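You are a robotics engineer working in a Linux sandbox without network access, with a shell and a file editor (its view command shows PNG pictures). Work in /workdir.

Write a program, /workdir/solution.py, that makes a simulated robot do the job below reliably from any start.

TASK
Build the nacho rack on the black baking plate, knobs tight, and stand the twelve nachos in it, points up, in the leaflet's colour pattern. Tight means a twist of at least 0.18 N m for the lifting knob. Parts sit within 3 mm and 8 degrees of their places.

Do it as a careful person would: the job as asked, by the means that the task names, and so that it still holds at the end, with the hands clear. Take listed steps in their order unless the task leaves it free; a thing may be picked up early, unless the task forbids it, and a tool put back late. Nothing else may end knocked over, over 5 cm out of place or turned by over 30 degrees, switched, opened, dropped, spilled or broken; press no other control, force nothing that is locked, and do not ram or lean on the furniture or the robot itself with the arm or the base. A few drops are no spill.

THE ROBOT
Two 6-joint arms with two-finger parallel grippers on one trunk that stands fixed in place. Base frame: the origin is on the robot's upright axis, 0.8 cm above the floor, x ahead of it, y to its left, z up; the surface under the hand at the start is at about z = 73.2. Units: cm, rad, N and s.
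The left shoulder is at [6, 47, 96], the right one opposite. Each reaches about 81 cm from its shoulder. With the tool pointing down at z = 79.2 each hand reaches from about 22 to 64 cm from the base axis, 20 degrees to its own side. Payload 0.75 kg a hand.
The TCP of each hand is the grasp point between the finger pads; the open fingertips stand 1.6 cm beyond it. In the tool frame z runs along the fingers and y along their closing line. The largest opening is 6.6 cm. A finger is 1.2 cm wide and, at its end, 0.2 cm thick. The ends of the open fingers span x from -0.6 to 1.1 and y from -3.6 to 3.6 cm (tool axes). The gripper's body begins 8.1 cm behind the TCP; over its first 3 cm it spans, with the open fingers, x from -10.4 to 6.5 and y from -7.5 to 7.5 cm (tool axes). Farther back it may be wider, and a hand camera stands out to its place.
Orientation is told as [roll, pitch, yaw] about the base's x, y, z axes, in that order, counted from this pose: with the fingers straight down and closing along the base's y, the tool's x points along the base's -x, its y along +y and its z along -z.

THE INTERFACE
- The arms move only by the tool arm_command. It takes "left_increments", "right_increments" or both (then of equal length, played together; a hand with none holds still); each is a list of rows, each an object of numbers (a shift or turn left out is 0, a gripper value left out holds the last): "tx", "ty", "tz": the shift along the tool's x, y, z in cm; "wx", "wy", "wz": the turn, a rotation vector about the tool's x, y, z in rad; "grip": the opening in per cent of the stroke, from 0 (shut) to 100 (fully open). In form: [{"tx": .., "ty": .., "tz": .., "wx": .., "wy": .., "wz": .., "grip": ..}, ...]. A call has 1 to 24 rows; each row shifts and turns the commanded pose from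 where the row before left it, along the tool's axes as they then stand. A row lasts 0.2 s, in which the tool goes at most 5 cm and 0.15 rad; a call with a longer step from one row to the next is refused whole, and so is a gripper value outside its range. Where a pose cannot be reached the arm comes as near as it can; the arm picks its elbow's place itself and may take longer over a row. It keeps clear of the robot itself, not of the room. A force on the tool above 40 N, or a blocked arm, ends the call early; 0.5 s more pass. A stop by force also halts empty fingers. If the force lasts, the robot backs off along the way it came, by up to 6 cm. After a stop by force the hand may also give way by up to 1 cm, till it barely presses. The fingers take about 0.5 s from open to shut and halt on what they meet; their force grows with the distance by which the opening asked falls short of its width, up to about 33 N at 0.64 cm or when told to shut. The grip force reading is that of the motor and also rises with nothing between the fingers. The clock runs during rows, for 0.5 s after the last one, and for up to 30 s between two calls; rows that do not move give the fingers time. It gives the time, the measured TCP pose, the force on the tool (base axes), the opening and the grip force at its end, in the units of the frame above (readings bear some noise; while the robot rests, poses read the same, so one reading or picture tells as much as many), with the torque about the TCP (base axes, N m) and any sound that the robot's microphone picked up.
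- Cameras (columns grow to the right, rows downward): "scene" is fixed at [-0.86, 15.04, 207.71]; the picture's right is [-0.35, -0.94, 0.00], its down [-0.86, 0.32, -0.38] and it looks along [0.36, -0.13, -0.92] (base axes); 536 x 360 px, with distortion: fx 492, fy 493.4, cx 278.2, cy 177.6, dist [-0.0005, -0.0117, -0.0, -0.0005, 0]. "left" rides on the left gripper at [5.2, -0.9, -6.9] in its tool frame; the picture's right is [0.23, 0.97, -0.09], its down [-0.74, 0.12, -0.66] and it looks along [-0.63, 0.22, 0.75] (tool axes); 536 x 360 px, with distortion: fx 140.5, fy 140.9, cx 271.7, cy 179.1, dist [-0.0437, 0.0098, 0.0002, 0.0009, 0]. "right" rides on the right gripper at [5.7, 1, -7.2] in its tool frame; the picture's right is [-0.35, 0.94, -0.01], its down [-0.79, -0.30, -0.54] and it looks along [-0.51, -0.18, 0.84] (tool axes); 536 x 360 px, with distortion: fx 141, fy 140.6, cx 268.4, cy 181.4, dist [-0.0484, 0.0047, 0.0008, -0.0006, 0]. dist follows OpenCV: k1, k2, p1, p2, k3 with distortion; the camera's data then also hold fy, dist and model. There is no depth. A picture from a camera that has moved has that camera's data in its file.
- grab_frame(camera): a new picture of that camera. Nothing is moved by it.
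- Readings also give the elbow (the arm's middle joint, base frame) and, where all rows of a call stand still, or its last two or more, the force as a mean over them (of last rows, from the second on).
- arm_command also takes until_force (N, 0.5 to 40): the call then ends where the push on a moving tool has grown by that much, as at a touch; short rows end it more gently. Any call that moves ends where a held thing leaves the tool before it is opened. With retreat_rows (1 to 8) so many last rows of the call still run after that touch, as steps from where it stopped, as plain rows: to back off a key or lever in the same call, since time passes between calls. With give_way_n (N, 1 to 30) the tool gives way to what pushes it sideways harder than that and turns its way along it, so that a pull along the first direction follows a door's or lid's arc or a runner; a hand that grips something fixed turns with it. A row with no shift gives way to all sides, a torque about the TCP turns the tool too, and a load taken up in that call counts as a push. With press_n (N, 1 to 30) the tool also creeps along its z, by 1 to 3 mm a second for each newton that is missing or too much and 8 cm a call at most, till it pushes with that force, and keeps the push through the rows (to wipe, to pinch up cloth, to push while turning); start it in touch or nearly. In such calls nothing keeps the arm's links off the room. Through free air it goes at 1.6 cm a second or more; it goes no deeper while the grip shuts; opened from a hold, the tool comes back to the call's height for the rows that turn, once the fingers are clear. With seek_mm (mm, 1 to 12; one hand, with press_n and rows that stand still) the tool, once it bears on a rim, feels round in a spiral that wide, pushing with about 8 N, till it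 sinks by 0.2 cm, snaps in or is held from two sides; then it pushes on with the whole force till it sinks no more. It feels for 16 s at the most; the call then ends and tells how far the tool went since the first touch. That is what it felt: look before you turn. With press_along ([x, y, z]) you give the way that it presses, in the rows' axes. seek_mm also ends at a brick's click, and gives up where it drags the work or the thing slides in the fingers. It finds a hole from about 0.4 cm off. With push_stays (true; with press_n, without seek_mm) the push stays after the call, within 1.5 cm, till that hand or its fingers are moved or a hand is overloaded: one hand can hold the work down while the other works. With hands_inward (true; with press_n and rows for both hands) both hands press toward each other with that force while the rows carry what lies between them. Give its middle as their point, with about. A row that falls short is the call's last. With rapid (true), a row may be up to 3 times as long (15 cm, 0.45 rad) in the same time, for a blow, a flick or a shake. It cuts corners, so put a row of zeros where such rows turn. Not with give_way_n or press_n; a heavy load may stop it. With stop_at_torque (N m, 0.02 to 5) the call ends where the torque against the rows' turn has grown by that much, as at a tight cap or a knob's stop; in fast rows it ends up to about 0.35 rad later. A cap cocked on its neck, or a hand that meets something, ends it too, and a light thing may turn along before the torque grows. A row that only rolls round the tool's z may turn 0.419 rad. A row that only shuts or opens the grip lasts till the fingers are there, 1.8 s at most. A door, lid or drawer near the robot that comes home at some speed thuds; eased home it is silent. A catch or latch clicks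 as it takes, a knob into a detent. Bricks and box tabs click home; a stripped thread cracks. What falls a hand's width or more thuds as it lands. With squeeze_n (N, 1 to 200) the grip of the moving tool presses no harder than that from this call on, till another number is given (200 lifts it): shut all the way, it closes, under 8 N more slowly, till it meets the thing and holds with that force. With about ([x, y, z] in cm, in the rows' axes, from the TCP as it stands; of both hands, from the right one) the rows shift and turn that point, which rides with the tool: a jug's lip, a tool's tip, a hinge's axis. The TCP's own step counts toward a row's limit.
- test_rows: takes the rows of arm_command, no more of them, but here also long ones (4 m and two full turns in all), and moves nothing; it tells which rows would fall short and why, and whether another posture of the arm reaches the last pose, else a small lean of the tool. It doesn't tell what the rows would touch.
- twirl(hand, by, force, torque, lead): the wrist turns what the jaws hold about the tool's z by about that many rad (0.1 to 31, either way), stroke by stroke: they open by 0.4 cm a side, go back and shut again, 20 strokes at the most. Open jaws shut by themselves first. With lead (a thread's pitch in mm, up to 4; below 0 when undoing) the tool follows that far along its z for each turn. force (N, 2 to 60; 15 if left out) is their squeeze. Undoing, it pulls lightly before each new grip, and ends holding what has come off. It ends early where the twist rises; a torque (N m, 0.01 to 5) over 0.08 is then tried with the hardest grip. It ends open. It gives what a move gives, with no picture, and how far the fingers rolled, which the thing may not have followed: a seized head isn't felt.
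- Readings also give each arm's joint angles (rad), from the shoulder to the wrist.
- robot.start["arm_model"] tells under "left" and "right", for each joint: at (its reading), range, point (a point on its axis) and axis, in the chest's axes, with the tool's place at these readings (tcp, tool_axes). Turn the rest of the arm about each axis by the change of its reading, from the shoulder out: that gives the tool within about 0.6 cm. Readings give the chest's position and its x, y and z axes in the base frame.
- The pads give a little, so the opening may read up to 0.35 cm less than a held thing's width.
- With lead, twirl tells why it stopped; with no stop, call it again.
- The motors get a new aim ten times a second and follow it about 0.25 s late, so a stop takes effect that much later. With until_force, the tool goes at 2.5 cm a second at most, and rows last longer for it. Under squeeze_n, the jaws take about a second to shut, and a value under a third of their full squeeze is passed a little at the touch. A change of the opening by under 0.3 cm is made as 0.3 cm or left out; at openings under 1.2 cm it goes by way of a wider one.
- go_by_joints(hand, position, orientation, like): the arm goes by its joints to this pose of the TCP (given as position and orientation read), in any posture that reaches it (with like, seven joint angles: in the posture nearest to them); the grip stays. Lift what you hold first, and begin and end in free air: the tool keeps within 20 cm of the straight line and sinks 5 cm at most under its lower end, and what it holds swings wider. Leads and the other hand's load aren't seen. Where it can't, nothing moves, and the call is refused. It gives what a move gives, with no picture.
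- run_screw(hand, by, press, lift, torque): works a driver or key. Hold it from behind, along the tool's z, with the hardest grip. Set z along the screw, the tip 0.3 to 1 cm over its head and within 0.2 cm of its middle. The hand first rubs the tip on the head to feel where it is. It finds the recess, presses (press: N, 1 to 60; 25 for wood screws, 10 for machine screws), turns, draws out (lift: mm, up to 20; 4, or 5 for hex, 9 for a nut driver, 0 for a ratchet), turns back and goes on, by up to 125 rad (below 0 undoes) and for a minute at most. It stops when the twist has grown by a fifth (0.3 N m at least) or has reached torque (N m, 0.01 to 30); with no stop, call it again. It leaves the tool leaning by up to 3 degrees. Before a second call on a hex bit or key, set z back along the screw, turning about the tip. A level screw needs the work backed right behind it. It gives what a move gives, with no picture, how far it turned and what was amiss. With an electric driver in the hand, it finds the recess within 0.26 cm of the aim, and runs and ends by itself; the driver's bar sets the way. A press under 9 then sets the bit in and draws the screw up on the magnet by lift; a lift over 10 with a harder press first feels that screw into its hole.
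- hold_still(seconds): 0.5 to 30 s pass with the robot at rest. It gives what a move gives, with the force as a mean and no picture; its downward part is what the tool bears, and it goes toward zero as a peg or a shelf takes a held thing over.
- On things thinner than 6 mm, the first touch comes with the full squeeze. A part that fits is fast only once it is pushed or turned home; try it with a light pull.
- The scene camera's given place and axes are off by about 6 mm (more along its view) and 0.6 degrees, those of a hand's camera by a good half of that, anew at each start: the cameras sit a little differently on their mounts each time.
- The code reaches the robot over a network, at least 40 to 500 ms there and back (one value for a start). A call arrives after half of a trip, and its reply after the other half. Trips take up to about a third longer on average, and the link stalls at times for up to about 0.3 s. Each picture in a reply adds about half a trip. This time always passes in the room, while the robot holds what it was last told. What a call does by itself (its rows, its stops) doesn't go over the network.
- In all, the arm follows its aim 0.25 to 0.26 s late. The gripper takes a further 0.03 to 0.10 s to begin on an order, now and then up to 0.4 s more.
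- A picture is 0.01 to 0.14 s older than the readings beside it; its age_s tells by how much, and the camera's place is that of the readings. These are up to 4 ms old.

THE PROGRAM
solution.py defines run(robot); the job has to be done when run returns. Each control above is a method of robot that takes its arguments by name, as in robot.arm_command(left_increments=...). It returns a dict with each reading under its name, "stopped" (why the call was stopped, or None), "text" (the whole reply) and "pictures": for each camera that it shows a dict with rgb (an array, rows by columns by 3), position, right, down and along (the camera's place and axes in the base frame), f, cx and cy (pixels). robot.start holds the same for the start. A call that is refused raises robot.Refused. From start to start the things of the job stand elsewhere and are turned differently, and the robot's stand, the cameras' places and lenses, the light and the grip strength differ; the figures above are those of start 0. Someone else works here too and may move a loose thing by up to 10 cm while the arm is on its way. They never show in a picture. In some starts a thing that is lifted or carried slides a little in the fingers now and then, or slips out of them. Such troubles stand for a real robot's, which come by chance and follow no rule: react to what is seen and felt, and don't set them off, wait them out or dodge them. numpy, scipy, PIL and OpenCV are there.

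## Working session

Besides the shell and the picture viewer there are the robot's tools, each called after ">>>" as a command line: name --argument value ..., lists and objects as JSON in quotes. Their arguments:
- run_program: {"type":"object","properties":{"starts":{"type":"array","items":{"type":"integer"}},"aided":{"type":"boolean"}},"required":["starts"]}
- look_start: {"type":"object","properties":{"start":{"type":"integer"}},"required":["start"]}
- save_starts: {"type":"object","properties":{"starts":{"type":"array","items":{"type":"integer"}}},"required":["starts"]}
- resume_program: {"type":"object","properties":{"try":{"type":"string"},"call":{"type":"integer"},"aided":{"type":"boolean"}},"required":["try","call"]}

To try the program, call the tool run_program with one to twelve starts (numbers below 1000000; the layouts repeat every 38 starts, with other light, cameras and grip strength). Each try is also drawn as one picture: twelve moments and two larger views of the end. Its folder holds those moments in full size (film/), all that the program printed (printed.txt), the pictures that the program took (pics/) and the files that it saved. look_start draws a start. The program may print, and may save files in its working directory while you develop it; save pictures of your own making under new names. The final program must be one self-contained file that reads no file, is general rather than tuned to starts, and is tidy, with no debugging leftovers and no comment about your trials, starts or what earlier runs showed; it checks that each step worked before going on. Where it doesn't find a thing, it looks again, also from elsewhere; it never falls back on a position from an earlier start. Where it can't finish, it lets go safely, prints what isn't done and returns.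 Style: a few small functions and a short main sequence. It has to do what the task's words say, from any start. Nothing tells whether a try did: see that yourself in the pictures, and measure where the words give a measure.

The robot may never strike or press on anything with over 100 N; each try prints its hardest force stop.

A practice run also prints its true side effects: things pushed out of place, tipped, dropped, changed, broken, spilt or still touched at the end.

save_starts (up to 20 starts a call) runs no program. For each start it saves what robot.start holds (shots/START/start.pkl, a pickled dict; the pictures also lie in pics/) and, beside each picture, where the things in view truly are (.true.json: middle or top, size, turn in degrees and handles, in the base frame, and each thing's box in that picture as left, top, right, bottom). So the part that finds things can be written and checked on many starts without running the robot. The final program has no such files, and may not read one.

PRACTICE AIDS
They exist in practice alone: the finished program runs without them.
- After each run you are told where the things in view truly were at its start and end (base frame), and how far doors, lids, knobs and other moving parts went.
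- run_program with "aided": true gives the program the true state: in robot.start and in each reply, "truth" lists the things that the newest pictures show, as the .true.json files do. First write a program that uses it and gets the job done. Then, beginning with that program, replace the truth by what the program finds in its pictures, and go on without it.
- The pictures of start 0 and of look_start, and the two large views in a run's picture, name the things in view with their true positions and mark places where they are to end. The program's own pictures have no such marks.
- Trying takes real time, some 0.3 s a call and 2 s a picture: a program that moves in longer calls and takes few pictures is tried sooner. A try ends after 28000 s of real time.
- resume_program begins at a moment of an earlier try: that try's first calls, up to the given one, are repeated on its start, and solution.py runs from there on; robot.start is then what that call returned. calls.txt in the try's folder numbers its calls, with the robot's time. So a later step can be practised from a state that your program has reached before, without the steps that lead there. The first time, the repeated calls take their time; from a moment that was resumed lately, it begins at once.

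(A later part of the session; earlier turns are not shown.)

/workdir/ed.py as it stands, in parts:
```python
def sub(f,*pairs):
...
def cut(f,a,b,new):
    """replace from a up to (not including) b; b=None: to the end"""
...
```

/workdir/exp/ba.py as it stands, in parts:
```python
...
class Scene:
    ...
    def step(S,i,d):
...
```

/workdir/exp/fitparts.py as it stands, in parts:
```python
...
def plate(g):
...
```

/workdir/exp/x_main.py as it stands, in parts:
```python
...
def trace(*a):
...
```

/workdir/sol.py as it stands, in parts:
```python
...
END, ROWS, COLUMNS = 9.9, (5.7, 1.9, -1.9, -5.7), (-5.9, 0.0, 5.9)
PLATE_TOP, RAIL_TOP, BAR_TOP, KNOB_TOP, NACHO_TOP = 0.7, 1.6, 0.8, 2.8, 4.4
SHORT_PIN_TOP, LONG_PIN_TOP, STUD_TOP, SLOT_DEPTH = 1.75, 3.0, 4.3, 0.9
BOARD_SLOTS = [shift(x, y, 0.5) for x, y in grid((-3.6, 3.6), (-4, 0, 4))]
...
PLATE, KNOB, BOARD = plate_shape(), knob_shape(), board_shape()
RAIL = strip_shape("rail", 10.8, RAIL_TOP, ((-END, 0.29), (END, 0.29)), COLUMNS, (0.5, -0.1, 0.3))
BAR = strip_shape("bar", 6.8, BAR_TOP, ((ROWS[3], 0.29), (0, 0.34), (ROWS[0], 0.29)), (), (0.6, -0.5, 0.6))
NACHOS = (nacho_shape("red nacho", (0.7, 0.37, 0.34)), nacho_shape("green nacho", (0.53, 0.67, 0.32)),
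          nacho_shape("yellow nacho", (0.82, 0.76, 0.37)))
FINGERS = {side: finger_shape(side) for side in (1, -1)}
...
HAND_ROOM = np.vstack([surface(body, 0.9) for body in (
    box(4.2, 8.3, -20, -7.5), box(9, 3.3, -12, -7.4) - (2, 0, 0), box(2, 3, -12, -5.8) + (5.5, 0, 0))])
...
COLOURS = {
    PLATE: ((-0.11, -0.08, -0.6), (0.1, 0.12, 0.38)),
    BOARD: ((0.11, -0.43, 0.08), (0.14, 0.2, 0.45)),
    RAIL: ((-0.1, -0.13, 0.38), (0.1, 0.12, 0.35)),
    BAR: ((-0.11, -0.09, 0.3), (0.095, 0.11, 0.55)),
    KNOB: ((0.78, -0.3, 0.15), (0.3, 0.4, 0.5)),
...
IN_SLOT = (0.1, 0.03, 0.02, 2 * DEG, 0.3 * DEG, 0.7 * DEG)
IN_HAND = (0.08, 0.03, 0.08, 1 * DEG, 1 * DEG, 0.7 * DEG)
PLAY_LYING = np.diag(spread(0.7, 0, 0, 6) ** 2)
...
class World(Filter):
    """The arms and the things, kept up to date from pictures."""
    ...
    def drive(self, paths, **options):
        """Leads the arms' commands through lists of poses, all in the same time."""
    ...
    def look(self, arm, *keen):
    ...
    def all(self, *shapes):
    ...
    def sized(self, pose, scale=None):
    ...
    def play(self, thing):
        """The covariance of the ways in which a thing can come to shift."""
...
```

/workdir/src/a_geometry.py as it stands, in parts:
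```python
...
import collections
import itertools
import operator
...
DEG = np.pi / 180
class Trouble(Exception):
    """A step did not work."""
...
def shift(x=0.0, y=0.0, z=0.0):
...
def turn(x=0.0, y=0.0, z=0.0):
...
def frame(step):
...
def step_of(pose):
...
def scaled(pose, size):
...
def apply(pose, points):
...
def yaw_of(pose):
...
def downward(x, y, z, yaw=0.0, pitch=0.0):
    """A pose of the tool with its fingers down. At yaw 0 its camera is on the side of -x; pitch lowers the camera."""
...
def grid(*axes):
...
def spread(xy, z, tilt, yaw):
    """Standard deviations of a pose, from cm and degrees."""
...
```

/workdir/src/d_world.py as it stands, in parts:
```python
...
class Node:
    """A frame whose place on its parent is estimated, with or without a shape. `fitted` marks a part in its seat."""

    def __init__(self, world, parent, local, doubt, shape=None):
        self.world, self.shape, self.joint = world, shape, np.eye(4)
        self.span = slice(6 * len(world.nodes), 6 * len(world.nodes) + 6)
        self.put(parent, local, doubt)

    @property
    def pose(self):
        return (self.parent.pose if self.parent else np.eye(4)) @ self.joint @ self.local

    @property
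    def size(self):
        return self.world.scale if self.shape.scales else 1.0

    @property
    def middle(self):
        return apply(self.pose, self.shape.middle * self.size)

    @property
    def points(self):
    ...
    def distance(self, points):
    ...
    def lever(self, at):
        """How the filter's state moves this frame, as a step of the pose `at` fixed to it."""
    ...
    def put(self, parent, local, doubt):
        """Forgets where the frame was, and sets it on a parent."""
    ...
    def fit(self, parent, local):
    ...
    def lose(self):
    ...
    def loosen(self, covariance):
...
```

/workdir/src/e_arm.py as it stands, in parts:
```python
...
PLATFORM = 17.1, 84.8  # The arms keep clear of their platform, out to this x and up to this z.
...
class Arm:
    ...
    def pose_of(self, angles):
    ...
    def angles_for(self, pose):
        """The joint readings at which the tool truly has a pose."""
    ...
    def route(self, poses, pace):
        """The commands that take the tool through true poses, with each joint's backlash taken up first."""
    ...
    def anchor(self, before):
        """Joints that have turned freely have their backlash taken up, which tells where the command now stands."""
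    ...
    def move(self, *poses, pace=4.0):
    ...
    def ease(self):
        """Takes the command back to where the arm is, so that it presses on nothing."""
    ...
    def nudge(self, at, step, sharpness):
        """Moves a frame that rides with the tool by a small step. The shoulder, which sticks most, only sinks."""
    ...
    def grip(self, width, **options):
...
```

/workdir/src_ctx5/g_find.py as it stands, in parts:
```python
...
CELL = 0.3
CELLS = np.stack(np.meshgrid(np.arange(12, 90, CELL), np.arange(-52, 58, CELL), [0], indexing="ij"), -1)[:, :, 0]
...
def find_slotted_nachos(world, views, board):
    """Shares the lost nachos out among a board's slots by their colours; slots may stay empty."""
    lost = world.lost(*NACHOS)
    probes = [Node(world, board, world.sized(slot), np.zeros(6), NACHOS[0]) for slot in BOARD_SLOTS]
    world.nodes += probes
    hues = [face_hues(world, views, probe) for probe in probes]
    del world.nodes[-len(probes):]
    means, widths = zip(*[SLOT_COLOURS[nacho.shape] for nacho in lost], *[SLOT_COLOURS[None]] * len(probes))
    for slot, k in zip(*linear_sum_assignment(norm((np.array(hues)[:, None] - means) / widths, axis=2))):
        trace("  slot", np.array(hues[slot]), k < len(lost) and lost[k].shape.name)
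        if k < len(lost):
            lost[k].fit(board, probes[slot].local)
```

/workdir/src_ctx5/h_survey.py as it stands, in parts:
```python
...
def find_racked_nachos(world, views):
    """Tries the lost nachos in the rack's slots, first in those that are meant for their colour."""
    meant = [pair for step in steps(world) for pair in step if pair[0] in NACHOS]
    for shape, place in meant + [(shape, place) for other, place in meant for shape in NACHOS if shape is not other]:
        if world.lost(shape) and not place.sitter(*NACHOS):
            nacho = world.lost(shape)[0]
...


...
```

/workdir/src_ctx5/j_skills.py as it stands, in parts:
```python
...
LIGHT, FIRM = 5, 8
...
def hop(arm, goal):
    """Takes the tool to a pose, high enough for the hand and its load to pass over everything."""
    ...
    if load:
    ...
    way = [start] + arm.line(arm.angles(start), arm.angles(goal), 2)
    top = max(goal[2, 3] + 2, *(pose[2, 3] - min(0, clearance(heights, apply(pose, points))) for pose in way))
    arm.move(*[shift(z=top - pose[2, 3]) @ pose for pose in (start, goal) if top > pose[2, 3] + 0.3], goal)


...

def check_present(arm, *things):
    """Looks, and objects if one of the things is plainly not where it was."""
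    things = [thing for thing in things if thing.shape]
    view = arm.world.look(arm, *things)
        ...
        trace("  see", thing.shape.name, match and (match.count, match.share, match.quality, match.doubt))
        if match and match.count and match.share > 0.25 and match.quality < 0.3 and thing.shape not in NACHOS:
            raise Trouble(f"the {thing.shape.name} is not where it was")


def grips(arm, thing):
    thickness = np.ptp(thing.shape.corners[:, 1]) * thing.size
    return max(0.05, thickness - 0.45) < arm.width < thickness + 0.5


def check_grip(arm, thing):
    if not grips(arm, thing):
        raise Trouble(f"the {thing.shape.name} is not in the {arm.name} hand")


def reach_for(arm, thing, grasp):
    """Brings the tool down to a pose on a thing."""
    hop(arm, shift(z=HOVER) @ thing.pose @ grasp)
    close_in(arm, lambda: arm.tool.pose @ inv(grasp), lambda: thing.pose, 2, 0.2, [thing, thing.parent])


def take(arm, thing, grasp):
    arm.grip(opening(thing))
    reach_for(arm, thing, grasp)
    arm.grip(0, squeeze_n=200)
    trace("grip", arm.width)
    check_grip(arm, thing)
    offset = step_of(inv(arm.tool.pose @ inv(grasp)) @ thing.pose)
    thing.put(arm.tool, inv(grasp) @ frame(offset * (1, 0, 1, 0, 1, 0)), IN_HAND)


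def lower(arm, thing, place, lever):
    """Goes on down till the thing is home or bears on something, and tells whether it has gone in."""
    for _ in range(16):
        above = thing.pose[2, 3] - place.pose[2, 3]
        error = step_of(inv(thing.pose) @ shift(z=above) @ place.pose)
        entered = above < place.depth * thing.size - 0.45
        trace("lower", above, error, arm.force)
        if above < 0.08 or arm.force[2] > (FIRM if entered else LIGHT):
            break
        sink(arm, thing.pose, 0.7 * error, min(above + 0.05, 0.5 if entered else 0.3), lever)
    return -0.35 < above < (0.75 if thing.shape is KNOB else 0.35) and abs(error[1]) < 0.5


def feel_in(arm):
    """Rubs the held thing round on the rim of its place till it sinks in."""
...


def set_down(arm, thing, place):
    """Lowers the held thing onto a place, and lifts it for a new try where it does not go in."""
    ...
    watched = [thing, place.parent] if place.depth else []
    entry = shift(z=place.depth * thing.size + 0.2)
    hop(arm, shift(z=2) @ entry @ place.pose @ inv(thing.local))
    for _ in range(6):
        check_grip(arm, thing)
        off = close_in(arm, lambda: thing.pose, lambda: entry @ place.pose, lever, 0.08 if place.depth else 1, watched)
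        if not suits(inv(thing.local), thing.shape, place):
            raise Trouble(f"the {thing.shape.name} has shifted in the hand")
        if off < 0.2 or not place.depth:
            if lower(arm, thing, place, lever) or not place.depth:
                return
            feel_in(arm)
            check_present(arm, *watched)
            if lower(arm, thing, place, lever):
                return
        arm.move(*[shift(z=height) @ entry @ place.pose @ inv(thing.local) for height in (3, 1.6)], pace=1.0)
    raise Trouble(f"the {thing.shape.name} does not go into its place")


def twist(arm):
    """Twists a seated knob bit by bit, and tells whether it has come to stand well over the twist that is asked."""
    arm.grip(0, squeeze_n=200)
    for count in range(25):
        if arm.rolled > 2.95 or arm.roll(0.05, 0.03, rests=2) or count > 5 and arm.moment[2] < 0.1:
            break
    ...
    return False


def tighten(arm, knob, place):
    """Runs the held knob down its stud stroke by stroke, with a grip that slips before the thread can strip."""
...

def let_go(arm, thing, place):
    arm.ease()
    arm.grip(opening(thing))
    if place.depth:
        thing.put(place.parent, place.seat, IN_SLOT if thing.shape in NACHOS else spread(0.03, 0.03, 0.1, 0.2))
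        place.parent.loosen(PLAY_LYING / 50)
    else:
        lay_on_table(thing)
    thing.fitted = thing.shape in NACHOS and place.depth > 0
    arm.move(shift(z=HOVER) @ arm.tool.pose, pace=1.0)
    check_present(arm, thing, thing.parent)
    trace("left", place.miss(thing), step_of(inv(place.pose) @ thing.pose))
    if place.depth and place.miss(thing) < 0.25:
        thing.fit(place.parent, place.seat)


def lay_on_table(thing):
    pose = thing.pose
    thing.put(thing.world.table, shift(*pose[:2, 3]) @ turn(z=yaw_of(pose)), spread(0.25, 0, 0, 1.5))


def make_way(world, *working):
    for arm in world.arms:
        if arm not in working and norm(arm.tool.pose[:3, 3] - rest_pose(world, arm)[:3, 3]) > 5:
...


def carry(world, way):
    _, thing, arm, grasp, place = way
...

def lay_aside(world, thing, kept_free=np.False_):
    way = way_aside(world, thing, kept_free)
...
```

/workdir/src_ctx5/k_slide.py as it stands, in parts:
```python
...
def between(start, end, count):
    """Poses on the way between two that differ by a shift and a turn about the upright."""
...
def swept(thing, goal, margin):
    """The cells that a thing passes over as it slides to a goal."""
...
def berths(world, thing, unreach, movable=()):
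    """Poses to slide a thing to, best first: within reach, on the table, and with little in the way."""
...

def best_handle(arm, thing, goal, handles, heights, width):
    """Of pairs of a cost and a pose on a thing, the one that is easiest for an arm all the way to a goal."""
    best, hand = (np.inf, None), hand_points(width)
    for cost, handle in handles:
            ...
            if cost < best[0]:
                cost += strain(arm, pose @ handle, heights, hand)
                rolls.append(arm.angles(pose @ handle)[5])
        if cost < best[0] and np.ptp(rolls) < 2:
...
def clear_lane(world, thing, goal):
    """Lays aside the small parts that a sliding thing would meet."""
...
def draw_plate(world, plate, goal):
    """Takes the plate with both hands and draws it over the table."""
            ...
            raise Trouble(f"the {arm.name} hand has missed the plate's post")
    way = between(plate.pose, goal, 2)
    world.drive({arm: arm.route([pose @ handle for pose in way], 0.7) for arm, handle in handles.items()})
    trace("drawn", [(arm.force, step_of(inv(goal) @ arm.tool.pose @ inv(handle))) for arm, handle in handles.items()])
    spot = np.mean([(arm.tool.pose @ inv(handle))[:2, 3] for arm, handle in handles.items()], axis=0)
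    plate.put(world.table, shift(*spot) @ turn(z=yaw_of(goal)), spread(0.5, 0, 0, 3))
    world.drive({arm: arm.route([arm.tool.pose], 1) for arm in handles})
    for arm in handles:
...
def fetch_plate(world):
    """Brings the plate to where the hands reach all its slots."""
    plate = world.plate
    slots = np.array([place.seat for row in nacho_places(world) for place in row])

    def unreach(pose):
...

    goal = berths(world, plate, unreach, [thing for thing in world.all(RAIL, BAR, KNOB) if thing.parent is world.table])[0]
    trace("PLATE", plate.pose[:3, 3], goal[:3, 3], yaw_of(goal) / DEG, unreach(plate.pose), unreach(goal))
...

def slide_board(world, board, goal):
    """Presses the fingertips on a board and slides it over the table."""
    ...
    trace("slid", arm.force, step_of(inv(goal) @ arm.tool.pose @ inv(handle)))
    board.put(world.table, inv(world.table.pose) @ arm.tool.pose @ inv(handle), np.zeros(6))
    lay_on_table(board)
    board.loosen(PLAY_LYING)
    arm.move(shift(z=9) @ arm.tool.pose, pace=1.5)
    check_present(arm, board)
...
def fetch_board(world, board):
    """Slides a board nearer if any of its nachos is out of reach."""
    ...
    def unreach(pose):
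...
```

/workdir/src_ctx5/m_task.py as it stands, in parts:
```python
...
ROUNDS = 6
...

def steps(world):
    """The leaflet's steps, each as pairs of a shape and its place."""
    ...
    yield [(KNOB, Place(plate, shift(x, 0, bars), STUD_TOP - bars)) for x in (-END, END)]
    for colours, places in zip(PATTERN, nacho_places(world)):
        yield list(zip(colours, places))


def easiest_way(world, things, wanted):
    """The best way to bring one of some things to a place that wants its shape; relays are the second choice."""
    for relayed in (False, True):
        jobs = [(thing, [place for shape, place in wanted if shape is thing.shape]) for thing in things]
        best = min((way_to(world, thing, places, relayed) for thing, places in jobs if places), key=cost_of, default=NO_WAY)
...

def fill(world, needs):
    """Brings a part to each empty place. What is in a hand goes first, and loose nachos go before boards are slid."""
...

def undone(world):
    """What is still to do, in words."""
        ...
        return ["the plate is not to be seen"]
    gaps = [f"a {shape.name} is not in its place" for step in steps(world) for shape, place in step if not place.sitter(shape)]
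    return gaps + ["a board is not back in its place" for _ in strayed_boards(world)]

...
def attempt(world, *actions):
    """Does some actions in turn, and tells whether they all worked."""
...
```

View /workdir/v/a.png

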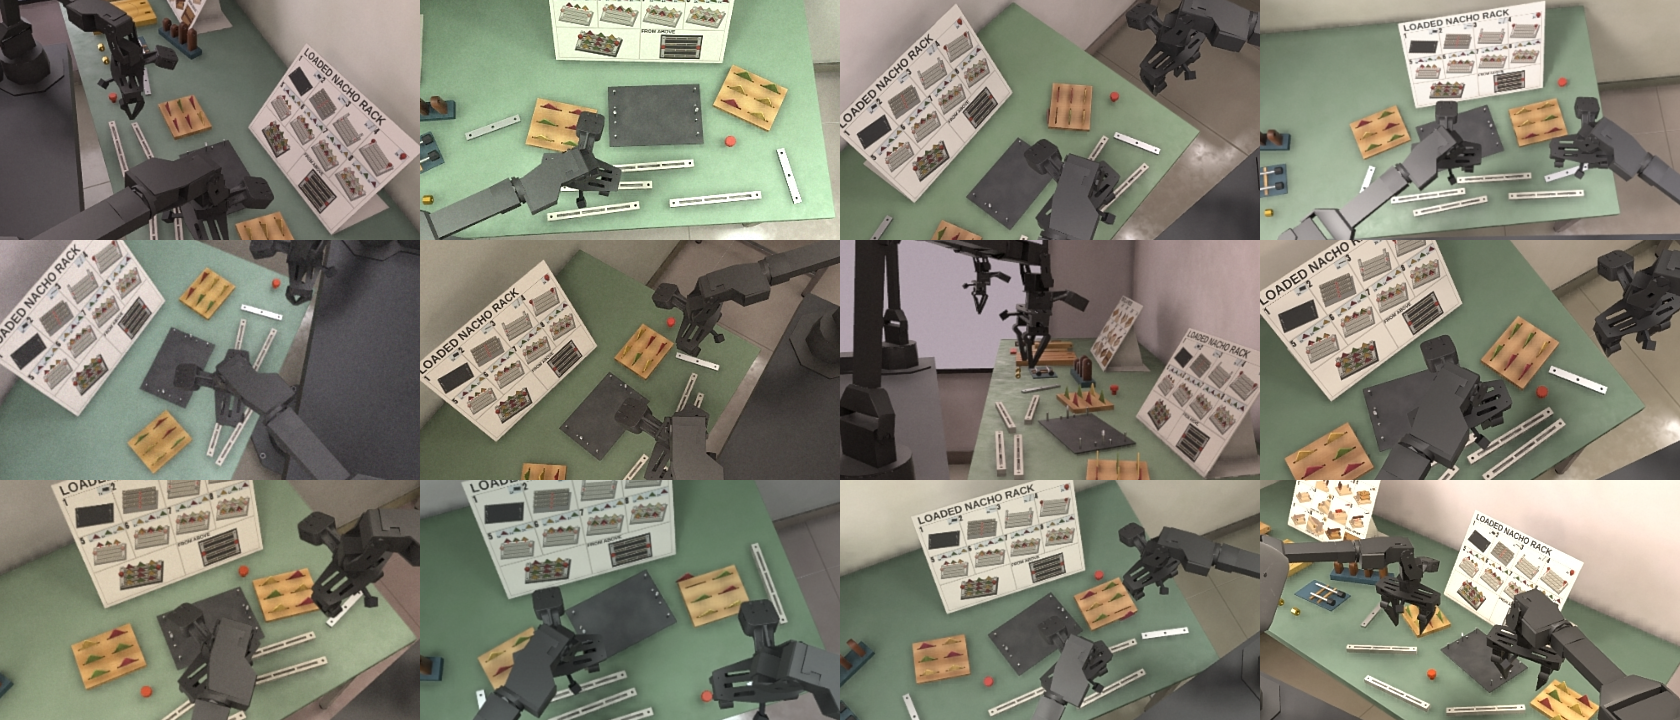

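```bash
cd /workdir && cat > src/i_plan.py <<'E'
# ---------------------------------------------------------------- planning

REACH, HOVER, RELAY_COST = 59.9, 4.0, 3
Way = collections.namedtuple("Way", "cost thing arm grasp place")  # A way without a place leads to the other hand.
NO_WAY = Way(np.inf, None, None, None, None)
cost_of = operator.itemgetter(0)


class Place:
    """Where a thing is to sit on a parent, how far it is guided on its way down, and which way round it goes."""

    def __init__(self, parent, local, depth=0.0, way_round=np.eye(4)):
        self.parent, self.local, self.depth, self.way_round = parent, local, depth, way_round

    @property
    def seat(self):
        return scaled(self.local, self.parent.size) if self.parent.shape else self.local

    @property
    def pose(self):
        return self.parent.pose @ self.seat

    def turns(self, thing):
        """The same place, in each of the ways round that are alike for a thing."""
        return [Place(self.parent, self.local, self.depth, self.way_round @ scaled(alike, thing.size))
                for alike in thing.shape.alike]

    def foot(self, thing):
        """The upright frame on a thing that is to come onto this place."""
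        return thing.pose @ inv(self.way_round)

    def miss(self, thing):
        """How far any corner of a thing is from where it belongs."""
        corners = np.array([(0, 0, 0), (0, 0, KNOB_TOP)]) if thing.shape is KNOB else thing.shape.corners
        off = scaled(inv(self.pose) @ thing.pose, 1 / thing.size)
        return min(norm(apply(off @ alike, corners) - corners, axis=1).max() for alike in thing.shape.alike)

    def sitter(self, *shapes):
        return next((part for part in self.parent.parts if part.shape in shapes and part.fitted
                     and norm((part.local - self.seat)[:3, 3]) < 1), None)


def grasp_at(x, y, low, yaw, pitch, lean=0):
    """A pose of the tool with its pads at a spot and its fingertips down to a height; a lean tips its closing line."""
    pose = downward(0, 0, 0, 0, pitch) @ shift(x=-0.27 * (pitch != 0), z=-1.0)
    pose = shift(z=-apply(pose, FINGERS[1].bodies[0])[:, 2].min()) @ pose
    return shift(x, y, low) @ turn(z=yaw * DEG) @ turn(x=lean * DEG) @ pose


def bites(shape, face):
    """How a shape that lies on one of its faces can be gripped, as a cost and the arguments of `grasp_at`."""
    spots, lows, yaw, pitches = [0], [(0, 0.5, 0)], 0, (0, -10, 10, -20, 20, -30, 30, 40, 50)
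    y = apply(shape.faces[face], (0, 0, 2.2) if shape is KNOB else shape.middle)[1]
    if shape is RAIL:
        spots, lows = (-3, 0, 3, -6, -9, 6), lows + [(0.5, 0.8, lean) for lean in (10, -10, 19, -19, 26, -26) if not face]
    elif shape is BAR:
        spots, lows = (-2.5, 0, 2.5, -5.5, 5.5), {0: [(0, 0.2, 0), (3, 0.42, 10), (3, 0.42, -10)], 1: lows}.get(face, [])
    elif shape is KNOB:
        lows, yaw, pitches = lows if face else [(0, 1.4, 0)], 90, pitches + (-40, -50)
    elif face % 2:
        spots, lows, pitches = [0.3], [(0, 0.3, 0)], (0,)
    else:
        lows = [] if face else [(0, 1.7, 0), (1.8, 2.3, 0), (3, 2.8, 0)]
    return [(cost + (pitch / 30) ** 2 + (max(abs(x + 1.5), 1.5) / 4) ** 2, (x, y, low, yaw, pitch, lean))
            for x, (cost, low, lean), pitch in itertools.product(spots, lows, pitches)]


@functools.lru_cache(None)
def grasps(shape, size, faces=range(4)):
    """The ways to hold a shape, best first, as pairs of a cost and a pose of the tool."""
    plain = [(cost, scaled(inv(shape.faces[face]), size) @ grasp_at(x, y * size, *rest))
             for face in faces for cost, (x, y, *rest) in bites(shape, face)]
    return sorted(((cost, scaled(alike, size) @ grasp) for cost, grasp in plain for alike in shape.alike), key=cost_of)


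def suits(grasp, shape, place):
    """Parts go into their places only from a square grip, and a knob only from the tool's axis."""
    if shape is KNOB:
        return not place.depth or grasp[2, 2] < -0.997 and norm(grasp[:2, 3]) < 0.3
    return not place.depth or abs(grasp[1, 1]) > 0.99


def by_edges(thing, grasp):
    return thing.shape in NACHOS and abs(grasp[1, 1]) < 0.5


def thickness(thing, grasp):
    corners, line = thing.shape.corners * thing.size, grasp[:3, 1]
    return min(np.ptp(corners @ line), np.ptp(corners[:, abs(line).argmax()]))


def opening(thing, grasp):
    return 2.2 if thickness(thing, grasp) < 0.6 else round(thickness(thing, grasp) + 1.6, 1)


def cells_of(points):
    index = np.int32((points[..., :2] - CELLS[0, 0, :2]) / CELL + 0.5).clip(0, np.array(CELLS.shape[:2]) - 1)
    return index[..., 0], index[..., 1]


def relief(world, without=()):
    """The heights of all that stands on the table, a little widened."""
    heights = world.hills.copy()
    for thing in world.things:
        if not (thing.held or thing in without):
            points = thing.points
            np.maximum.at(heights, cells_of(points), points[:, 2] - world.level)
    return cv2.dilate(heights, np.ones((3, 3))) + world.level


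def clearance(heights, points):
    return (points[:, 2] - heights[cells_of(points)]).min()


@functools.lru_cache(50)
def hand_points(width):
    return np.vstack([HAND_ROOM] + [FINGERS[side].surface + (0, side * width / 2, 0) for side in (1, -1)])


def within_reach(arm, pose):
    wrist = arm.wrist(pose)
    return norm(wrist) < REACH + 1.5 and wrist[2] > -12


def strain(arm, pose, heights, width):
    """The cost of bringing a hand to a pose; infinite where it is out of reach or something is in the way."""
    if not within_reach(arm, pose) or clearance(heights, apply(pose, hand_points(width))) < 0:
        return np.inf
    angles = arm.angles_for(pose)
    told = arm.pose_of(angles)
    far = norm(arm.wrist(told) + (0, 0, 2))
    if far > REACH or far < 22 or angles[1] > 1.2 or not 0.35 < angles[4] < 2.1 or abs(angles[3::2]).max() > 2.9:
        return np.inf
    if told[0, 3] < 40 and (apply(told, hand_points(width))[:, ::2] < PLATFORM).all(1).any():
        return np.inf
    return (max(far - 57, 0) / 3) ** 2 + 0.05 * angles[5] ** 2 + 0.2 * angles[3] ** 2 + 4 * abs(pose[2, 1])


def holds_at(world, thing, pose, heights):
    """The ways in which a thing could be taken at a pose, as cost, arm and grasp, best first."""
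    holds = []
    for arm in world.arms:
        ways = ((cost + strain(arm, pose @ grasp, heights, opening(thing, grasp)), arm, grasp)
                for cost, grasp in grasps(thing.shape, round(thing.size, 2)) if within_reach(arm, pose @ grasp))
        holds += itertools.islice((way for way in ways if way[0] < np.inf), 60)
    return sorted(holds, key=cost_of)


def holds_of(world, thing):
    held = [(0, arm, inv(thing.local)) for arm in world.arms if arm.load is thing]
    return held or holds_at(world, thing, thing.pose, relief(world, [thing]))


def best_way(thing, holds, place, heights):
    """The cheapest way to set a thing on a place with one of some holds."""
    best, choices = NO_WAY, [(turned, turned.pose @ turned.way_round) for turned in place.turns(thing)]
    for (cost, arm, grasp), (turned, pose) in itertools.product(holds, choices):
        if cost < best.cost and suits(grasp, thing.shape, place) and within_reach(arm, pose @ grasp):
            cost += strain(arm, pose @ grasp, heights, opening(thing, grasp))
            best = min(best, Way(cost, thing, arm, grasp, turned), key=cost_of)
    return best


def free_spots(world, thing, kept_free=np.False_, face=0):
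    """Places on the table with room for a thing, the nearest to it and to the middle of the work first."""
    free = np.uint8((relief(world, [thing]) < world.level + 0.1) & world.surface & ~kept_free)
    room, lying = cv2.distanceTransform(free, cv2.DIST_L2, 3) * CELL, scaled(thing.shape.faces[face], thing.size)
    spots = grid(np.arange(24, 62, 2.0), np.arange(-44, 45, 2.0), [0])
    border, found = apply(lying, np.vstack(thing.shape.skins)[::3] * thing.size), []
    for yaw in np.arange(0, 360 if face else 1 if thing.shape is KNOB else 180, 15) * DEG:
        least = room[cells_of(spots[:, None] + apply(turn(z=yaw), border))].min(1)
        cost = norm(spots - thing.middle * (1, 1, 0), axis=1) / 2 + norm(spots - (36, 0, 0), axis=1) - 6 * least.clip(0, 4)
        found += [(cost[k], *spots[k], yaw) for k in np.flatnonzero(least > 1.5)]
    chosen = []
    for _, *spot, yaw in sorted(found):
        if all(norm(place.local[:3, 3] - spot) > 5 for place in chosen):
            chosen.append(Place(world.table, shift(*spot) @ turn(z=yaw), 0, lying))
            yield chosen[-1]


def free_slots(world, nacho):
    """The empty slots in the rack that are meant for other colours, from the near row on, and those in the boards."""
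    places = [place for shape, place in nacho_places(world)[::-1] if shape is not nacho.shape]
    places += [Place(board, slot, 1.0) for board in world.all(BOARD) for slot in BOARD_SLOTS]
    return [place for place in places if not place.sitter(*NACHOS)]


def way_aside(world, thing, kept_free=np.False_):
    """The best way to lay a thing somewhere on the table, upright if it can be, from where it is easy to take again."""
    holds, heights, best = holds_of(world, thing), relief(world, [thing]), NO_WAY
    for face in (0, 1, 3, 2):
        for k, spot in enumerate(itertools.islice(free_spots(world, thing, kept_free, face), 20 * (best is NO_WAY))):
            way = best_way(thing, holds, spot, heights)
            if way.cost + 0.2 * k < best.cost:
                again = holds_at(world, thing, shift(x=-0.7) @ spot.pose @ spot.way_round, heights) + [(9,)]
                best = min(best, way._replace(cost=way.cost + 0.2 * k + 2 * again[0][0]), key=cost_of)
    return best


def offer(giver, hold, grasp, widths):
    """The cost and the pose at which a thing is easiest to hold for both hands at once."""
    across = (grasp - hold)[:3, 2] * giver.side
    halfway = across / norm(across) + (0, 1, 0)
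    centred = turn(*halfway * np.pi / norm(halfway)) @ shift(*-(hold + grasp)[:3, 3] / 2)
    middle, heights = shift(36, 0, giver.world.level + 18), relief(giver.world) + 2
    poses = [middle @ turn(*lean) @ spin @ centred for lean in grid((-0.3, 0, 0.3), [0], (-0.4, 0, 0.4)) for spin in turns(1, 16)]
    return min(((strain(giver, pose @ hold, heights, widths[0]) + strain(giver.other, pose @ grasp, heights, widths[1]), pose)
                for pose in poses), key=cost_of)


def meeting(giver, thing, hold):
    """The cost, the thing's pose and the grasp with which the other hand can take over a thing by its top."""
    width, meetings = opening(thing, hold), [(np.inf, None, None)]
    hand = cKDTree(apply(hold, np.vstack([hand_points(thickness(thing, hold)), hand_points(width)])))
    for cost, grasp in grasps(thing.shape, round(thing.size, 2), (0,)):
        if len(meetings) < 7 and grasp[:3, 2] @ hold[:3, 2] < 0.5 and abs(grasp[2, 1]) < 0.1:
            gap = hand.query(apply(grasp, hand_points(opening(thing, grasp))), distance_upper_bound=2)[0].min()
            if gap > 0.55:
                effort, pose = offer(giver, hold, grasp, (width, opening(thing, grasp)))
                meetings.append((cost + effort + 2 / gap, pose, grasp))
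    return min(meetings, key=cost_of)


def way_to(world, thing, places, relayed):
    """The best way for a thing to one of some places, or else its first leg, to where the thing can be taken anew."""
    holds, heights = holds_of(world, thing), relief(world, [thing])
    places = [place for place in places if place.miss(thing) < 1] or places
    best = min((best_way(thing, holds, place, heights) for place in places), key=cost_of)
    stops = free_slots(world, thing) if thing.shape in NACHOS else free_spots(world, thing)
    for stop in itertools.islice(stops, 24 if relayed and holds else 0):
        leg = best_way(thing, holds, stop, heights)
        cost = leg.cost + RELAY_COST * (1 + (stop.parent.shape is BOARD))
        if cost + 0.5 < best.cost:
            again = holds_at(world, thing, stop.pose, heights)
            cost += min(best_way(thing, again, place, heights).cost for place in places)
            best = min(best, leg._replace(cost=cost), key=cost_of)
    if relayed and best is NO_WAY and not thing.upright:
        ways = [Way(cost + meeting(arm, thing, hold)[0], thing, arm, hold, None) for cost, arm, hold in holds[:6]]
        best = min([best, *ways], key=cost_of)
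    return best


E
cat > /tmp/e2.py <<'E'
import sys; sys.path.insert(0,'/workdir')
from ed import *
sub('src/a_geometry.py','import itertools','import functools\nimport itertools')
sub('src/d_world.py','''    @property
    def found(self):''','''    @property
    def upright(self):
        return max((self.pose @ alike)[2, 2] for alike in self.shape.alike) > 0.98

    @property
    def found(self):''')
sub('src/e_arm.py','''    @property
    def rolled(self):''','''    @property
    def other(self):
        return self.world.arms[self.side > 0]

    @property
    def rolled(self):''')
sub('src/g_find.py','world.sized(slot)','scaled(slot, board.size)')
f='src/j_skills.py'
cut(f,'''    top = max(goal[2, 3] + 2''','def check_present','''    low = max(pose[2, 3] - clearance(heights, apply(pose, points)) for pose in way)
    rise = [shift(z=low - start[2, 3]) @ start] * (low > start[2, 3] + 0.3)
    arm.move(*rise, shift(z=max(low - goal[2, 3], 2)) @ goal, goal)


def offset(pose, goal):
    """How far a frame is up a goal's z axis, and the step that would put it squarely on that axis."""
    above = (inv(goal) @ pose)[2, 3]
    return above, step_of(inv(pose) @ goal @ shift(z=above))


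def close_in(arm, pose, goal, lever, tolerance, watched):
    """Brings a frame that rides with the tool down onto a goal in ever shorter steps; both are given by functions.

    Tells how far above and how far off to the side it ended, with a turn counted at the given lever.
    """
    for count in range(18):
        if count in (0, 2):
            check_present(arm, *watched)
        above, error = offset(pose(), goal())
        off = np.hypot(error[0], abs(error[1]) + lever * abs(error[5]))
        trace("close", above, off, error, arm.force)
        if above < (0.12 if off < tolerance else -0.08):
            break
        before = arm.angles(arm.reading)
        sink(arm, pose(), 0.7 * error, np.clip(above - 1.3, np.clip(0.6 * above, 0.03, 0.4), 0.7 if off > 0.4 else 1.5), lever)
        if arm.force @ goal()[:3, 2] > FIRM:
            return offset(pose(), goal())[0], off
        arm.anchor(before)
    return above, off


def sink(arm, pose, step, drop, lever):
    arm.nudge(pose, step - np.r_[0, 0, drop, 0, 0, 0], np.array([50, 50, 33, 80, 80 + 5 * lever, 50 * lever]))


''')
sub(f,'''things if thing.shape]''','''things if thing.shape in COLOURS]''',
'''        if match and match.count and match.share > 0.25 and match.quality < 0.3 and thing.shape not in NACHOS:
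''','''        enough = 0.3 if thing.shape not in NACHOS else 0.15 * (thing.parent is arm.world.table)
        if match and match.count and match.share > 0.25 and match.quality < enough:
''')
cut(f,'def grips','def feel_in','''def grips(arm, thing):
    width = thickness(thing, inv(thing.local))
    return max(0.05, width - 0.45) < arm.width < width + 0.5


def check_grip(arm, thing):
    if not grips(arm, thing):
        raise Trouble(f"the {thing.shape.name} is not in the {arm.name} hand")


def reach_for(arm, thing, grasp):
    """Brings the tool to a pose on a thing: from as nearly above as its closing line allows, or head on to the other hand."""
    up = (0, 0, -1) if thing.held else (thing.pose @ grasp)[2, :3]
    lead = turn(y=np.arctan2(up[0], up[2]))

    def over(*heights):
        return [thing.pose @ grasp @ lead @ shift(z=height) @ inv(lead) for height in heights]

    arm.move(*over(12, HOVER)) if thing.held else hop(arm, *over(HOVER))
    for _ in range(3):
        if close_in(arm, lambda: arm.tool.pose @ lead, lambda: thing.pose @ grasp @ lead, 2, 0.2, [thing, thing.parent])[0] < 0.6:
            return
        arm.move(*over(HOVER + 1.5, HOVER), pace=1.0)
    raise Trouble(f"the {arm.name} hand does not get down to the {thing.shape.name}")


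def touch_down(arm):
    """Lowers the fingertips by a few millimetres more, or till they touch."""
    for _ in range(4):
        if arm.force[2] < LIGHT:
            sink(arm, arm.tool.pose, np.zeros(6), -0.16, 2)
            trace("touch", arm.tool.pose[2, 3] - arm.world.level, arm.force)


def take(arm, thing, grasp):
    arm.grip(opening(thing, grasp))
    reach_for(arm, thing, grasp)
    if by_edges(thing, grasp):
        touch_down(arm)
    arm.grip(0, squeeze_n=12 if by_edges(thing, grasp) else 200)
    slip = step_of(inv(arm.tool.pose) @ thing.pose @ grasp) * (1, 0, 1, 0, 1, 0)
    thing.put(arm.tool, frame(slip) @ inv(grasp), IN_HAND)
    trace("grip", arm.width, slip)
    check_grip(arm, thing)


def lower(arm, thing, place, lever):
    """Goes on down till the thing is home or bears on something, and tells whether it has gone in."""
    for _ in range(16):
        above, error = offset(place.foot(thing), place.pose)
        entered = above < place.depth * thing.size - 0.45
        trace("lower", above, error, arm.force)
        if above < 0.08 or arm.force[2] > (FIRM if entered else LIGHT):
            break
        sink(arm, place.foot(thing), 0.7 * error, min(above + 0.05, 0.5 if entered else 0.3), lever)
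    return -0.35 < above < (0.75 if thing.shape is KNOB else 0.35) and abs(error[1]) < 0.5


''')
cut(f,'''    entry = shift(z=place.depth''','def twist','''    entry = shift(z=place.depth * thing.size + 0.2)

    def over(*heights):
        return [place.pose @ entry @ shift(z=height) @ place.way_round @ inv(thing.local) for height in heights]

    hop(arm, *over(2))
    for _ in range(4):
        check_grip(arm, thing)
        _, off = close_in(arm, lambda: place.foot(thing), lambda: place.pose @ entry, lever, 0.08 if place.depth else 1, watched)
        if not suits(inv(thing.local), thing.shape, place):
            raise Trouble(f"the {thing.shape.name} has shifted in the hand")
        if off < 0.2 or not place.depth:
            if lower(arm, thing, place, lever) or not place.depth:
                return
            feel_in(arm)
            check_present(arm, *watched)
            if lower(arm, thing, place, lever):
                return
        arm.move(*over(3, 1.6), pace=1.0)
    raise Trouble(f"the {thing.shape.name} does not go into its place")


''')
cut(f,'def let_go','def make_way','''def let_go(arm, thing, place):
    arm.ease()
    arm.grip(opening(thing, inv(thing.local)))
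    if place.depth:
        thing.put(place.parent, place.seat, IN_SLOT if thing.shape in NACHOS else spread(0.03, 0.03, 0.1, 0.2))
        place.parent.loosen(PLAY_LYING / 50)
    else:
        lay_on_table(thing, place.foot(thing), 0.12, place.way_round)
    thing.fitted = thing.shape in NACHOS and place.depth > 0
    arm.move(shift(z=HOVER) @ arm.tool.pose, pace=1.0)
    check_present(arm, thing, thing.parent)
    trace("left", place.miss(thing), step_of(inv(place.pose) @ thing.pose))
    if place.depth and place.miss(thing) < 0.25:
        thing.fit(place.parent, place.seat)


def lay_on_table(thing, foot, doubt, way_round=np.eye(4)):
    """Notes that a thing lies on the table under an upright frame, within a share of its usual play."""
    thing.put(thing.world.table, shift(*foot[:2, 3]) @ turn(z=yaw_of(foot)) @ way_round, np.zeros(6))
    thing.loosen(doubt * thing.world.play(thing))


''')
cut(f,'def carry','def lay_aside','''def pass_over(giver, thing):
    """Hands a thing to the other hand, which takes it by its top."""
    _, pose, grasp = meeting(giver, thing, inv(thing.local))
    if pose is None:
        raise Trouble(f"the {thing.shape.name} cannot be handed over")
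    width = opening(thing, inv(thing.local))
    hop(giver, pose @ inv(thing.local))
    check_present(giver, thing)
    take(giver.other, thing, grasp)
    giver.grip(width)
    giver.move(giver.tool.pose @ shift(z=-4), pace=1.0)
    check_present(giver, thing)
    giver.move(giver.tool.pose @ shift(z=-8))
    make_way(giver.world, giver.other)


def show(arm):
    """Holds a nacho up for the other hand's camera, which sees its face, and tells whether that has found it."""
    world, nacho = arm.world, arm.load
    make_way(world, arm)
    hop(arm, downward(36, 8 * arm.side, world.level + 15))
    arm.other.grip(6.6)
    hop(arm.other, downward(36, -6 * arm.side, world.level + 17, 90 * arm.side, 45))
    nacho.loosen(world.play(nacho))
    match = world.look(arm.other, nacho).matches[nacho]
    trace("shown", match.quality, match.share, match.step[:6])
    make_way(world, arm)
    return match.sound


def carry(world, way):
    _, thing, arm, grasp, place = way
    trace("CARRY", thing.shape.name, thing.pose[:3, 3], "to", place and place.pose[:3, 3], arm.name, way[0], grasp[:3, 3], grasp[:3, 2])
    make_way(world, arm)
    if not thing.held:
        take(arm, thing, grasp)
    on_stud = thing.shape is KNOB and place and place.depth
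    if not (on_stud and place.miss(thing) < 1):
        if arm.tool.pose[2, 3] < world.level + 10:
            arm.move(shift(z=HOVER) @ arm.tool.pose, pace=1.0)
        if not place:
            return pass_over(arm, thing)
        set_down(arm, thing, place)
    if on_stud:
        tighten(arm, thing, place)
    let_go(arm, thing, place)


def back_off(world):
    """Frees the hands of whatever they do not carry, and draws them clear of the work and of each other."""
    for arm in sorted(world.arms, key=lambda arm: bool(arm.load)):
        load = arm.load
        if load and not grips(arm, load):
            load.lose()
        elif load and load.shape is KNOB and world.plate.distance(load.pose[:3, 3]) < 0.1:
            load.put(world.plate, inv(world.plate.pose) @ load.pose, np.zeros(6))
        if not arm.load:
            arm.grip(arm.width + 1.2 * arm.squeezing)
        if arm.tool.pose[2, 3] < world.level + 12:
            arm.move(shift(z=6) @ arm.tool.pose, pace=1.0)
        elif norm((arm.tool.pose - arm.other.tool.pose)[:3, 3]) < 15:
            arm.move(arm.tool.pose @ shift(z=-9), pace=1.0)


def clear_hands(world):
    """Lays down what the hands carry, except for a nacho whose place in the fingers can be made out."""
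    for arm in world.arms:
        if arm.load and not (arm.load.shape in NACHOS and arm.width < 1 and show(arm)):
            lay_aside(world, arm.load)
    make_way(world)
    for arm in world.arms:
        if not arm.load:
            arm.grip(6.6)


''')
f='src/k_slide.py'
sub(f,'''    best, hand = (np.inf, None), hand_points(width)''','''    best = np.inf, None''','heights, hand)\n                rolls','heights, width)\n                rolls',
'[place.seat for row in nacho_places(world) for place in row]','[place.seat for _, place in nacho_places(world)]',
'''    board.put(world.table, inv(world.table.pose) @ arm.tool.pose @ inv(handle), np.zeros(6))
    lay_on_table(board)
    board.loosen(PLAY_LYING)
''','''    lay_on_table(board, arm.tool.pose @ inv(handle), 1)
''')
cut(f,'''    way = between(plate.pose, goal, 2)''','''    world.drive({arm: arm.route([arm.tool.pose], 1)''','''    way = between(plate.pose, goal, 2)
    attempt(world, lambda _: world.drive({arm: arm.route([pose @ handle for pose in way], 0.7) for arm, handle in handles.items()}))
    trace("drawn", [(arm.force, step_of(inv(goal) @ arm.tool.pose @ inv(handle))) for arm, handle in handles.items()])
    lay_on_table(plate, np.average([arm.tool.pose @ inv(handle) for arm, handle in handles.items()], axis=0,
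                                   weights=[arm.width + 0.01 for arm in handles]), 0.5)
''')
cut(f,'''    goal = berths(world, plate, unreach''','def slide_board','''    for _ in range(5):
        goal = berths(world, plate, unreach, [thing for thing in world.all(RAIL, BAR, KNOB) if thing.parent is world.table])[0]
        trace("PLATE", plate.pose[:3, 3], goal[:3, 3], yaw_of(goal) / DEG, unreach(plate.pose), unreach(goal))
        if unreach(plate.pose) < unreach(goal) + 2.5:
            return
        clear_lane(world, plate, goal)
        draw_plate(world, plate, goal)


''')
f='src/m_task.py'
cut(f,'ROUNDS','def steps','''ROUNDS = 15
RED, GREEN, YELLOW = NACHOS
# The leaflet's pattern, from the far row to the near one and from left to right.
PATTERN = ((RED, GREEN, YELLOW), (YELLOW, RED, GREEN), (GREEN, RED, YELLOW), (YELLOW, GREEN, RED))


def nacho_places(world):
    return [(shape, Place(world.plate, shift(x, y, PLATE_TOP + RAIL_TOP - SLOT_DEPTH), SLOT_DEPTH))
            for y, row in zip(ROWS, PATTERN) for x, shape in zip(COLUMNS, row)]


''')
sub(f,'''    for colours, places in zip(PATTERN, nacho_places(world)):
        yield list(zip(colours, places))
''','''    for first in range(0, 12, 3):
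        yield nacho_places(world)[first:first + 3]


def open_steps(world):
    """What each of the unfinished steps still wants."""
    wants = ([(shape, place) for shape, place in step if not place.sitter(shape)] for step in steps(world))
    return [wanted for wanted in wants if wanted]


def spare_parts(world):
    settled = [place.sitter(shape) for step in steps(world) for shape, place in step]
    return [thing for thing in world.all(RAIL, BAR, KNOB, *NACHOS) if thing not in settled]
''','''for shape, place in wanted if shape is thing.shape]) for thing in things]''','''for shape, place in wanted if shape is thing.shape and not place.sitter(*NACHOS)])
                for thing in things]''')
cut(f,'def fill','def undone','''def urgent_way(world, wants):
    """The way for what is in a hand or lies astray on the plate: to its place if that is ready, or else aside."""
    spare, on_plate = spare_parts(world), swept(world.plate, world.plate.pose, 0)
    urgent = [thing for thing in spare if thing.held] or [thing for thing in spare if on_plate[cells_of(thing.points)].mean() > 0.1]
    ways = itertools.chain((easiest_way(world, urgent, wanted) for wanted in wants), (way_aside(world, thing) for thing in urgent))
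    return next((way for way in ways if way is not NO_WAY), NO_WAY)


def next_ways(world, wants):
    """The ways to go on, in order of preference. Loose nachos go before any board is slid."""
    yield urgent_way(world, wants)
    if not any(arm.load for arm in world.arms):
        yield easiest_way(world, [thing for thing in spare_parts(world) if thing.parent.shape is not BOARD], wants[0])
        if wants[0][0][0] in NACHOS:
            for board in world.all(BOARD):
                fetch_board(world, board)
            yield from (easiest_way(world, spare_parts(world), wanted) for wanted in wants)


def build(world):
    if not world.plate.found:
        raise Trouble("the plate is not to be seen")
    fetch_plate(world)
    for _ in range(60):
        wants = open_steps(world)
        if not wants:
            return
        shape = wants[0][0][0]
        way = next((way for way in next_ways(world, wants if shape in NACHOS else wants[:1]) if way is not NO_WAY), None)
        if not way:
            break
        carry(world, way)
    raise Trouble(f"no {shape.name} can be brought to its place")


''')
sub(f,'''for step in steps(world) for shape, place in step if not place.sitter(shape)]
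    return gaps''','''for wanted in open_steps(world) for shape, _ in wanted]
    return gaps''')
cut(f,'def run',None,'''def empty_hands(world):
    for arm in world.arms:
        if arm.load:
            lay_aside(world, arm.load)


def run(robot):
    world = World(robot)
    for _ in range(ROUNDS):
        if attempt(world, back_off, clear_hands, survey):
            if not undone(world):
                print("The rack is built and loaded.")
                return
            attempt(world, build, tidy)
    attempt(world, back_off, empty_hands, tidy)
    attempt(world, back_off, make_way)
    print("Not done:", "; ".join(undone(world)) or "the last check")
''')
sub('src/h_survey.py','''    meant = [pair for step in steps(world) for pair in step if pair[0] in NACHOS]''','''    meant = nacho_places(world)''')
E
python /tmp/e2.py; OUT=sol.py ./build.sh; timeout 550 python exp/dry.py 0 1 10 17 32
```

```text
0 8s 22 raR0>t PLATE(-8,-2,0) raR0 raL0 raR10 raL30 baL0 baR0 knL0 knR0 gR20 yR10 rL-20 gR0 yL0 rR10 gL0 rR10 yL20 yL0 gR10 rL10
1 10s 26 raR0>t raL0>t raR0>t PLATE(-14,2,0) raL0 raR0 raL0 raR20 baR0 baL0 knL0 knR0 BOARD(-4,0,0) rL0 gL10 yR10 yL0 gR0 rL10 rL0 yR0 gR20 gR0 rL10 yR20 BOARD(4,0,0)
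10 11s 26 raR0>t raR0>t raL0>t PLATE(-12,-2,0) raR0 raL0 raR0 raL27/25>t raL20 baR0 baL0 knL0 knR0 rR30 BOARD(-2,0,-0) gL10 yL30 gR0 yL0 rR10 gL0 rR10 yL10 yL0 gR10 rR20
17 14s 26 baL10>t PLATE(-4,10,15) raR0 raL20 raR0/19>t raR0 raR0/19>t raL0 baL0 baR-10 knL0 knR0 rR-20 BOARD(-6,6,-0) yR0 gR10 gR0 yL0 rL10 yR0 gL0 rL0 gL0 yR10 rL10 BOARD(6,-6,-0)
32 13s 23 PLATE(-6,2,30) raR0 raL10 raR0/19>t raR0 raR20/-10>t raR10 baL0 baR-20 knL0 knR0 gR0 yR0 rR-10 rR0 yL10 gL40 gL0 rR0 yL30 yL0 rR0 gL10
```

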